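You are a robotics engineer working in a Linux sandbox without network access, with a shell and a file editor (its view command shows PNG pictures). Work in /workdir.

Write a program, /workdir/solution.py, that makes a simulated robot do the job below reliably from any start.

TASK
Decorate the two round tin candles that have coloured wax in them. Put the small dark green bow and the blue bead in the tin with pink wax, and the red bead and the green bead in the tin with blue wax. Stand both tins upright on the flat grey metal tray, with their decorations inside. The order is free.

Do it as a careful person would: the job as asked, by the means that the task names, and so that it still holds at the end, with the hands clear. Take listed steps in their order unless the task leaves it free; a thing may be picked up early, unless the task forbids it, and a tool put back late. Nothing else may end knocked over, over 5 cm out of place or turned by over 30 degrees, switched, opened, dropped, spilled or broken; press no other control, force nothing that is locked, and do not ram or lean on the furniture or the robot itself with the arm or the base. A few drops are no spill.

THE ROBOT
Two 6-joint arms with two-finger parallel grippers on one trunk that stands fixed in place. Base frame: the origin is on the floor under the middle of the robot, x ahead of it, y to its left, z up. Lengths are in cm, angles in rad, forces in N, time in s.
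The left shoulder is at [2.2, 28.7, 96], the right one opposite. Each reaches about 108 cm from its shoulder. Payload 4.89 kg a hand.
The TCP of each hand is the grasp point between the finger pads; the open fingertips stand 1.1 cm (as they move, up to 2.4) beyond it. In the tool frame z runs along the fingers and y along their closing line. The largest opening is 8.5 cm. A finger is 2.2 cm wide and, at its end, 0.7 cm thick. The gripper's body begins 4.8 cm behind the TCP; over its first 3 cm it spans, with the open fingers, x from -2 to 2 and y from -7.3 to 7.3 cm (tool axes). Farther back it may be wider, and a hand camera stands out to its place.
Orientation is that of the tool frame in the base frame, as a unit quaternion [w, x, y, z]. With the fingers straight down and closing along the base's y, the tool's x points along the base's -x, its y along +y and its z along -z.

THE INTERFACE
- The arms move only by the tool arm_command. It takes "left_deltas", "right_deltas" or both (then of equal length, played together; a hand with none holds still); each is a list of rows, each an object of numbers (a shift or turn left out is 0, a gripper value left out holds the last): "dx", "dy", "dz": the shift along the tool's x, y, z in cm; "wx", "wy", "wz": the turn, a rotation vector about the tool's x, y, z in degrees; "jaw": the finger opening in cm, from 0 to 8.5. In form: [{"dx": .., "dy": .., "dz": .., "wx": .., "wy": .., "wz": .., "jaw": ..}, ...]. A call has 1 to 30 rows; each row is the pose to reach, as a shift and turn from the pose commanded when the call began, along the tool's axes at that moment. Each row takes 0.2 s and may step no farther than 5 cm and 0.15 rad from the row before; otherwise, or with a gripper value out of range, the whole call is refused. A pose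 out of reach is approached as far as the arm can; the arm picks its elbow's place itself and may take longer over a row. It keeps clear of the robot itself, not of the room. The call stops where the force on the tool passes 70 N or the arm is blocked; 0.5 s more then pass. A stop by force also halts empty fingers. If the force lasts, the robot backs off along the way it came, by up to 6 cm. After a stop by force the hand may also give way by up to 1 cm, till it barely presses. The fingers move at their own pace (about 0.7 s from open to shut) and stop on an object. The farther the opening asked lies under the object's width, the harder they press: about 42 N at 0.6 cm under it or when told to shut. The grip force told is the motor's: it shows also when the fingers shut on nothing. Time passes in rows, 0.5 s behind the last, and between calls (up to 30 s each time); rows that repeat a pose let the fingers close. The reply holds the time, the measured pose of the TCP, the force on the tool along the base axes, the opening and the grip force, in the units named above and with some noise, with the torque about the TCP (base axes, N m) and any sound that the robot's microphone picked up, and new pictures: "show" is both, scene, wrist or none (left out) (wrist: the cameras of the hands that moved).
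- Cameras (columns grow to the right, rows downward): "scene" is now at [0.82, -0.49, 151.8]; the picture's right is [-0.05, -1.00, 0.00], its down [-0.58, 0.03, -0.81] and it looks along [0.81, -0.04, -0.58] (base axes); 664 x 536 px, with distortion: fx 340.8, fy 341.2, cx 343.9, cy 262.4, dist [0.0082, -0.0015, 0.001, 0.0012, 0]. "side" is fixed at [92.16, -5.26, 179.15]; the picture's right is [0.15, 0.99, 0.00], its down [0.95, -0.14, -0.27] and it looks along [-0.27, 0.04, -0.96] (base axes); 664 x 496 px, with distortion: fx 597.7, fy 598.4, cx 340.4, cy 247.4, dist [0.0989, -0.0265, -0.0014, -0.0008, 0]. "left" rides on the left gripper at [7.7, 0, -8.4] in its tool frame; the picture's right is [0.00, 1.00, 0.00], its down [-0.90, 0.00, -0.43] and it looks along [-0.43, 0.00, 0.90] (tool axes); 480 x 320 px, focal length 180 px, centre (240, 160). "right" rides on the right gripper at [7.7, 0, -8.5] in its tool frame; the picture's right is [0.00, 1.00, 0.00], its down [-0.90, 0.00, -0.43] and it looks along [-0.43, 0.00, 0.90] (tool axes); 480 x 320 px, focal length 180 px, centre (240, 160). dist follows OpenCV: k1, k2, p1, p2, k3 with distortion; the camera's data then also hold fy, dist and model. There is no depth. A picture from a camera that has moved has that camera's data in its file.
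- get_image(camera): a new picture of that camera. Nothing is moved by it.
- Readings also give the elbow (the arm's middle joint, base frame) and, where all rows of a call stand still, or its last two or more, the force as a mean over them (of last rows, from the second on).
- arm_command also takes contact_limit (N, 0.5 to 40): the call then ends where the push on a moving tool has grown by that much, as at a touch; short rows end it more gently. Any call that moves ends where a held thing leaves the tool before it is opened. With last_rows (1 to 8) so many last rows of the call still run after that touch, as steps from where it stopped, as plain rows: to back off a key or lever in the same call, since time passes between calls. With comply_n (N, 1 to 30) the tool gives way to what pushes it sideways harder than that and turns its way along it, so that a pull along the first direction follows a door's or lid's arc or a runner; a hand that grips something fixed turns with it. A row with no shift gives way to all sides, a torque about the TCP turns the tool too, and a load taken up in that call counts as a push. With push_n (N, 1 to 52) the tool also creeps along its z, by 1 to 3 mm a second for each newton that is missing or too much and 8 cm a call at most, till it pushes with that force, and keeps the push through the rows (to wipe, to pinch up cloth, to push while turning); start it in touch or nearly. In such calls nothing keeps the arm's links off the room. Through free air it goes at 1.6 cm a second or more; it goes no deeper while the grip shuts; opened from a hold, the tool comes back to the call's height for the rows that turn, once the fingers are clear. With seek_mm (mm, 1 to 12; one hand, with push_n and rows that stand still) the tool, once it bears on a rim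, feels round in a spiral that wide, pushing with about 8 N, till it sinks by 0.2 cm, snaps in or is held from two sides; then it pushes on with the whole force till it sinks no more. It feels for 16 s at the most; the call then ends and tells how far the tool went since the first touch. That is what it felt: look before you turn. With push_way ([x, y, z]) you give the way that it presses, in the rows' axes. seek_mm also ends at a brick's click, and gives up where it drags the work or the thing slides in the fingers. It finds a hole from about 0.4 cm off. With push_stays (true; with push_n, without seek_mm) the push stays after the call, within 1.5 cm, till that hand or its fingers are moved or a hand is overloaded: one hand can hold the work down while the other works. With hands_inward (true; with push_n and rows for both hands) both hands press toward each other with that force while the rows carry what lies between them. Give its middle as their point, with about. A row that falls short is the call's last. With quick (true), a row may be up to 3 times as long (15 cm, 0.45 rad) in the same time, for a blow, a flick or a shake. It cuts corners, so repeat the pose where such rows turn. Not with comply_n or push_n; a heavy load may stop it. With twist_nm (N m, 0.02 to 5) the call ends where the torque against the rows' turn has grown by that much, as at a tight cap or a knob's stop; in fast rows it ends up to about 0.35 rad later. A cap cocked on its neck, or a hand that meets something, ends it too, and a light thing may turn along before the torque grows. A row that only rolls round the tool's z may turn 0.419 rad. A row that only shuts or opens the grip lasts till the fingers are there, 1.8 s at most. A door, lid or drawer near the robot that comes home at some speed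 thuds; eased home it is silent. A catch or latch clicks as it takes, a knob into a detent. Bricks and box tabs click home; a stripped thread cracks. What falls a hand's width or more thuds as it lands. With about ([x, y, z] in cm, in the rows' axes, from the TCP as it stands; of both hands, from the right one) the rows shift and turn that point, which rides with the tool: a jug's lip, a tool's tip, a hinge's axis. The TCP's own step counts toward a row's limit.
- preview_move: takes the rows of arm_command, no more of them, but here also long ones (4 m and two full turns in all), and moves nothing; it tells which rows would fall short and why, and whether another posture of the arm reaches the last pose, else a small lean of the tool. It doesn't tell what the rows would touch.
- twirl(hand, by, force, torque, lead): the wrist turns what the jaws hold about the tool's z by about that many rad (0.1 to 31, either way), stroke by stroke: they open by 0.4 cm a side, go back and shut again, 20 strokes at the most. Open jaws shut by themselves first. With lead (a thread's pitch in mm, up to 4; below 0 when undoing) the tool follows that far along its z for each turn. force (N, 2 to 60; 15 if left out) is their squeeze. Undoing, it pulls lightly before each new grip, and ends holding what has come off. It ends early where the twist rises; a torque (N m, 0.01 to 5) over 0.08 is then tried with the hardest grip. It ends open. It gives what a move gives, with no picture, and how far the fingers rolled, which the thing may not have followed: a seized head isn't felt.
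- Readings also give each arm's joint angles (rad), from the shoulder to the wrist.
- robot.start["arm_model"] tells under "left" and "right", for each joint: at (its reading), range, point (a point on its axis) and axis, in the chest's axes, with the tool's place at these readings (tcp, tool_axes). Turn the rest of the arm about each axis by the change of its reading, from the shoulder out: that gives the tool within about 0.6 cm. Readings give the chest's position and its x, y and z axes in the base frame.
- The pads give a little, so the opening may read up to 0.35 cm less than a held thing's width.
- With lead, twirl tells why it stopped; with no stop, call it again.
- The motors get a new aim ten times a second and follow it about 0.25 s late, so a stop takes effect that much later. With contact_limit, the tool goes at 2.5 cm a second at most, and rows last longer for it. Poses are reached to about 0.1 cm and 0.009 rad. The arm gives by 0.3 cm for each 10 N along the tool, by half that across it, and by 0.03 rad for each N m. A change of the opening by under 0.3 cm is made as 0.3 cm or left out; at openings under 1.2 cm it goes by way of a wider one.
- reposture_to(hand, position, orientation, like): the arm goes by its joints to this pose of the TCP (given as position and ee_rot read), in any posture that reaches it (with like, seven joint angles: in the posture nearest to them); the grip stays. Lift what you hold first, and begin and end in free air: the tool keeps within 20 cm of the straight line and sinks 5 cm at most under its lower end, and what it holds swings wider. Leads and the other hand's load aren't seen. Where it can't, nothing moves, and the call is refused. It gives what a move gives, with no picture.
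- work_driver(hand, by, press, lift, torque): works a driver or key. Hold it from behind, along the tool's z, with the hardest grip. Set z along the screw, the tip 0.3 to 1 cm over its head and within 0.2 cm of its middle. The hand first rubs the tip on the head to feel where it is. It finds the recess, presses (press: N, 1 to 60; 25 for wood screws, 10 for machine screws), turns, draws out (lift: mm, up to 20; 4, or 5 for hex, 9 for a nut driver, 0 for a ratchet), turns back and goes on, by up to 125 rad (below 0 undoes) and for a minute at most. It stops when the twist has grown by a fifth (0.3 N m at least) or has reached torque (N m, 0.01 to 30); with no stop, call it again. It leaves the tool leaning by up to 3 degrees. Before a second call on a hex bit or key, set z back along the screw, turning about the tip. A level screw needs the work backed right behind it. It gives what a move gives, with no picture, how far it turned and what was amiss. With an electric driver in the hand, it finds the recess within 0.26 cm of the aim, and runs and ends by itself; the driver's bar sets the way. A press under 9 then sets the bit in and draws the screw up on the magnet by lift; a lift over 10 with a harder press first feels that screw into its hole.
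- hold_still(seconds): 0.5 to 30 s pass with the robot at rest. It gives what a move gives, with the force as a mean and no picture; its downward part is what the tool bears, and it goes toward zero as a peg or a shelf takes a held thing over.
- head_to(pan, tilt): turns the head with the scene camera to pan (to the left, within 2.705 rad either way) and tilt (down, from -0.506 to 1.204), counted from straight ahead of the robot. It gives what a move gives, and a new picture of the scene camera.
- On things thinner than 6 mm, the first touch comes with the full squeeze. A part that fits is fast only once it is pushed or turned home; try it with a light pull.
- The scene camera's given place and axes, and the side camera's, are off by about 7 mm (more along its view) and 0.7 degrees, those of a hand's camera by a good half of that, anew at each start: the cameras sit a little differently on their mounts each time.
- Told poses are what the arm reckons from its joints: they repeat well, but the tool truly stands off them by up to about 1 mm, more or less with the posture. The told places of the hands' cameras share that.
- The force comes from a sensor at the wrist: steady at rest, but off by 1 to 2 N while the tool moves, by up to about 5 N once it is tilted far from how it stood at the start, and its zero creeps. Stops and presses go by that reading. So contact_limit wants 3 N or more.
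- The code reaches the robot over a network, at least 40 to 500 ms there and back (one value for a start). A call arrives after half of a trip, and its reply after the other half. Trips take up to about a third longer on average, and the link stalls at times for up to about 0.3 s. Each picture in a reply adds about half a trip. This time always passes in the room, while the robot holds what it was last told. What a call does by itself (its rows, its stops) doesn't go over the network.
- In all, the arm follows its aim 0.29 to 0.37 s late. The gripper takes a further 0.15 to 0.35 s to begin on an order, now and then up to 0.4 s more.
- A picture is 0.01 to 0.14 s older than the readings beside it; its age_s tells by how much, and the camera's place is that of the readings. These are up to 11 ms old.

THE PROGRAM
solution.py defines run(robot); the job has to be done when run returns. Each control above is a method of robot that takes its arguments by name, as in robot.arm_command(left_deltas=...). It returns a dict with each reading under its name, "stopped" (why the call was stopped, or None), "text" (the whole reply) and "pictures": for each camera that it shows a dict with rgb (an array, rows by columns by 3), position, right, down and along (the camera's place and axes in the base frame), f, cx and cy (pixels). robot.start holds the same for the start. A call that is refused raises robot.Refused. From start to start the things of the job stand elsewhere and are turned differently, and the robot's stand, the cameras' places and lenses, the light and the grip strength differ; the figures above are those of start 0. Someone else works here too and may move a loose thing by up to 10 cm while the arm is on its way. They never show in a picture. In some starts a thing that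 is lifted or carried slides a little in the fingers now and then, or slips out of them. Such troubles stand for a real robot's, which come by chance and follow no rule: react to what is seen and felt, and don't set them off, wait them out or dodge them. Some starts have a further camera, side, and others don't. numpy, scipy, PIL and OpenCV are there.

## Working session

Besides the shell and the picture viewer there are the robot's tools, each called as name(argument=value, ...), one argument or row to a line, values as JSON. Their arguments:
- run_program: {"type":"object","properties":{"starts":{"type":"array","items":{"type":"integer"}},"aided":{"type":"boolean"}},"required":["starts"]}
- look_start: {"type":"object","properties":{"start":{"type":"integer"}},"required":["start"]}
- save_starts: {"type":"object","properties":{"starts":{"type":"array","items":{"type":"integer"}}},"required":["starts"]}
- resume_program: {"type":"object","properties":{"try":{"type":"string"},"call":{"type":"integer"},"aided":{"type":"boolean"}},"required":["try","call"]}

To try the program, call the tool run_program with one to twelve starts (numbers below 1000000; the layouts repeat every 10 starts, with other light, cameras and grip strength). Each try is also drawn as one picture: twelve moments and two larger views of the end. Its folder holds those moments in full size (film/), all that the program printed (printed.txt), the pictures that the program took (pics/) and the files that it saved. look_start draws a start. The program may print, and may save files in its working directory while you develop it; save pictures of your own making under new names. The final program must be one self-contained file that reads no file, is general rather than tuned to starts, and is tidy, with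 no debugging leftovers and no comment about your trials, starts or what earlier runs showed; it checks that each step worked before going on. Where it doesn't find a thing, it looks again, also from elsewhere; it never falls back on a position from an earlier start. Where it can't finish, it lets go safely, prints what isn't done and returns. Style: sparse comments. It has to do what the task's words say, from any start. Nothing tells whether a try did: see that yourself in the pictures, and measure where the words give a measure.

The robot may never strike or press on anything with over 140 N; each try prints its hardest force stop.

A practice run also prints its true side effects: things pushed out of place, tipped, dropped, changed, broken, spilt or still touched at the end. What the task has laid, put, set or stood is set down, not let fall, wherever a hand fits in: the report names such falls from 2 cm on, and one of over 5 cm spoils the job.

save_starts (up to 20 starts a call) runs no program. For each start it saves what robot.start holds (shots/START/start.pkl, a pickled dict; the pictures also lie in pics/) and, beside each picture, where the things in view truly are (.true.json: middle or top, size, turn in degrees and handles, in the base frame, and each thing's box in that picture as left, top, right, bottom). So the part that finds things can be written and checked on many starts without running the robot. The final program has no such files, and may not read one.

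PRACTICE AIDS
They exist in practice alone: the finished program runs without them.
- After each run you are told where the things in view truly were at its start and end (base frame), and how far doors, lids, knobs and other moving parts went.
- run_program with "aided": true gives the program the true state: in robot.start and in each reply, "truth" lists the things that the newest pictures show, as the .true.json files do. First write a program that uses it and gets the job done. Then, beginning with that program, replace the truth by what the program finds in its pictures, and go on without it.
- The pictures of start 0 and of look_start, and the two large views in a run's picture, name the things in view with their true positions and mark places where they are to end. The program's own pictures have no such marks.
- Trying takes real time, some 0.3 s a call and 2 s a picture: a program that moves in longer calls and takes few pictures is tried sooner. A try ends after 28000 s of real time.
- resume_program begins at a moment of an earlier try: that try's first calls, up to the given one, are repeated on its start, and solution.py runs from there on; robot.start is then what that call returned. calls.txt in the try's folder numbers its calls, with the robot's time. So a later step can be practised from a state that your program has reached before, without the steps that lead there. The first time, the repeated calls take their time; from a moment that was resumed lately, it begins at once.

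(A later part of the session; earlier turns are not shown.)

View /workdir/v/a.png

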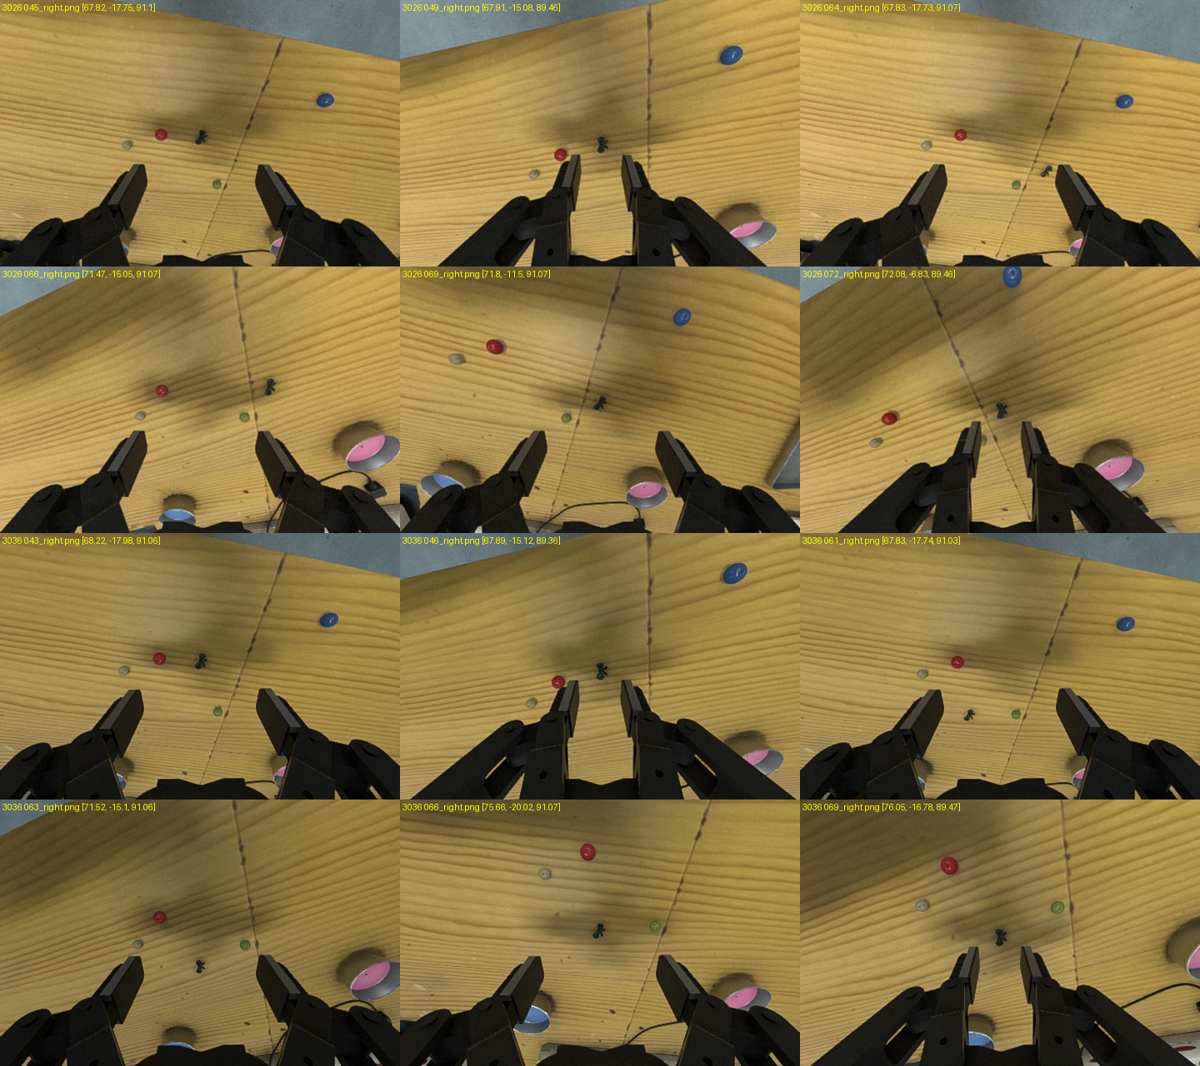

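View /workdir/runs/058_start3022/film.png

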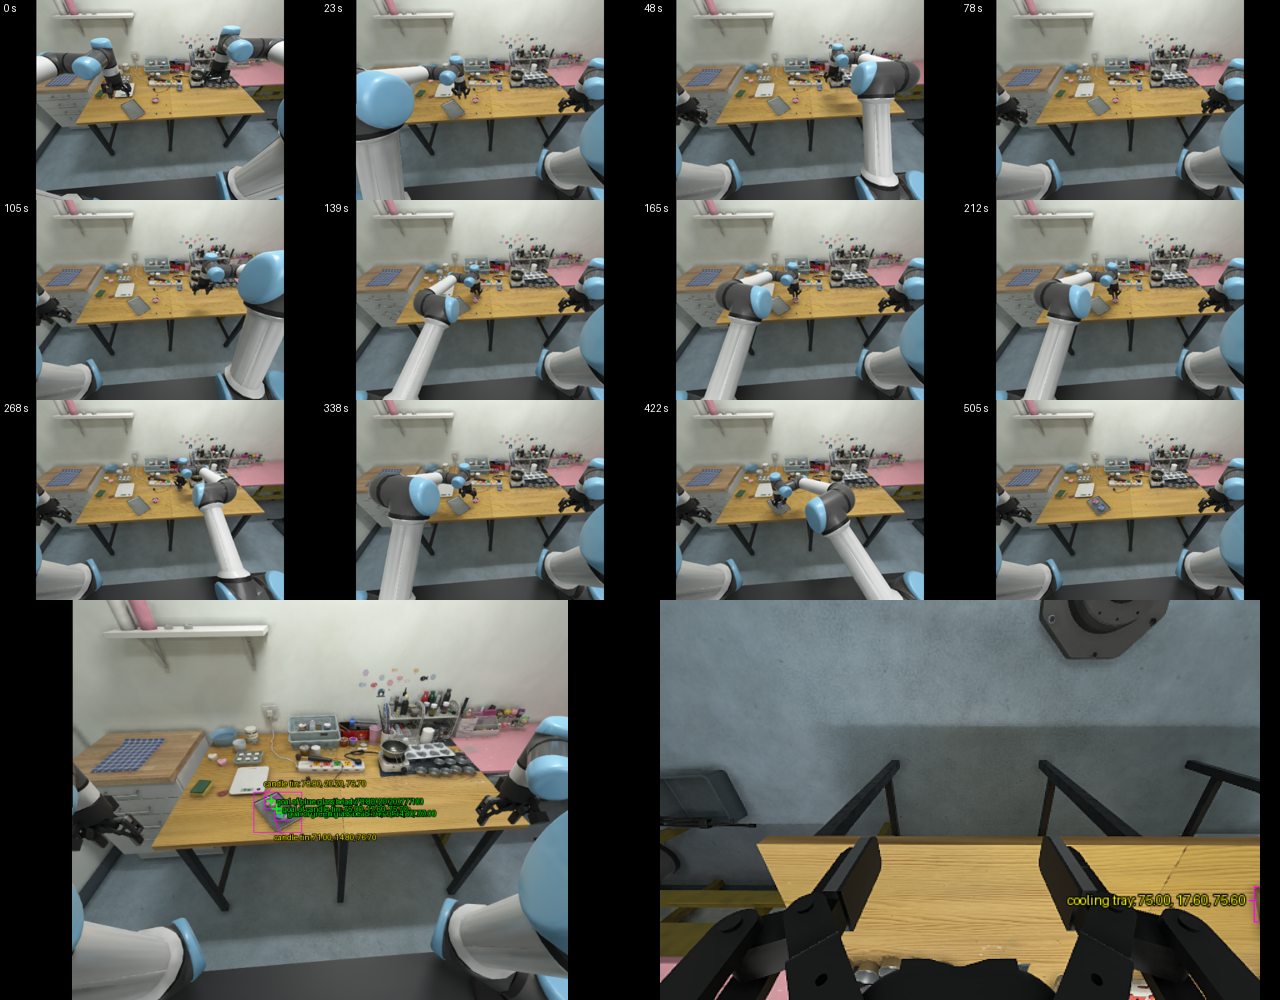

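```bash
cd /workdir && cmp solution.py main_v8.py && echo same && python3 -m py_compile solution.py && echo compiles && wc -l solution.py && grep -nE "open\(|imwrite|imread|pickle|truth|np\.save|np\.load|\.save\(" solution.py; grep -nE "#" solution.py; grep -nE "^(import|from) " solution.py
```

```text
same
compiles
1004 solution.py
31:# Heights above the table: of the TCP for looking, of the pads' lowest corner otherwise.
34:# Places for the left arm; the right one mirrors them. A station is x, y and the hand's tilt.
227:        # On its edge, the bow is only half as wide.
487:    # Looking
598:    # Choosing arms, places and grips
681:    # Handling
709:            # From this close, the hand's shadow or reflection may hide the thing's outline.
798:        # The light bow is not to fall onto the wick, so it goes down till it touches.
829:    # The steps of the job
841:        # If the heights differ, one hand has met something that was put in its way.
900:            # Held like this it would not fit in the tin: lay it down in the open for a better grip.
5:import itertools
6:from collections import Counter, namedtuple
8:import cv2
9:import numpy as np
10:from scipy import ndimage
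11:from scipy.spatial.transform import Rotation
```

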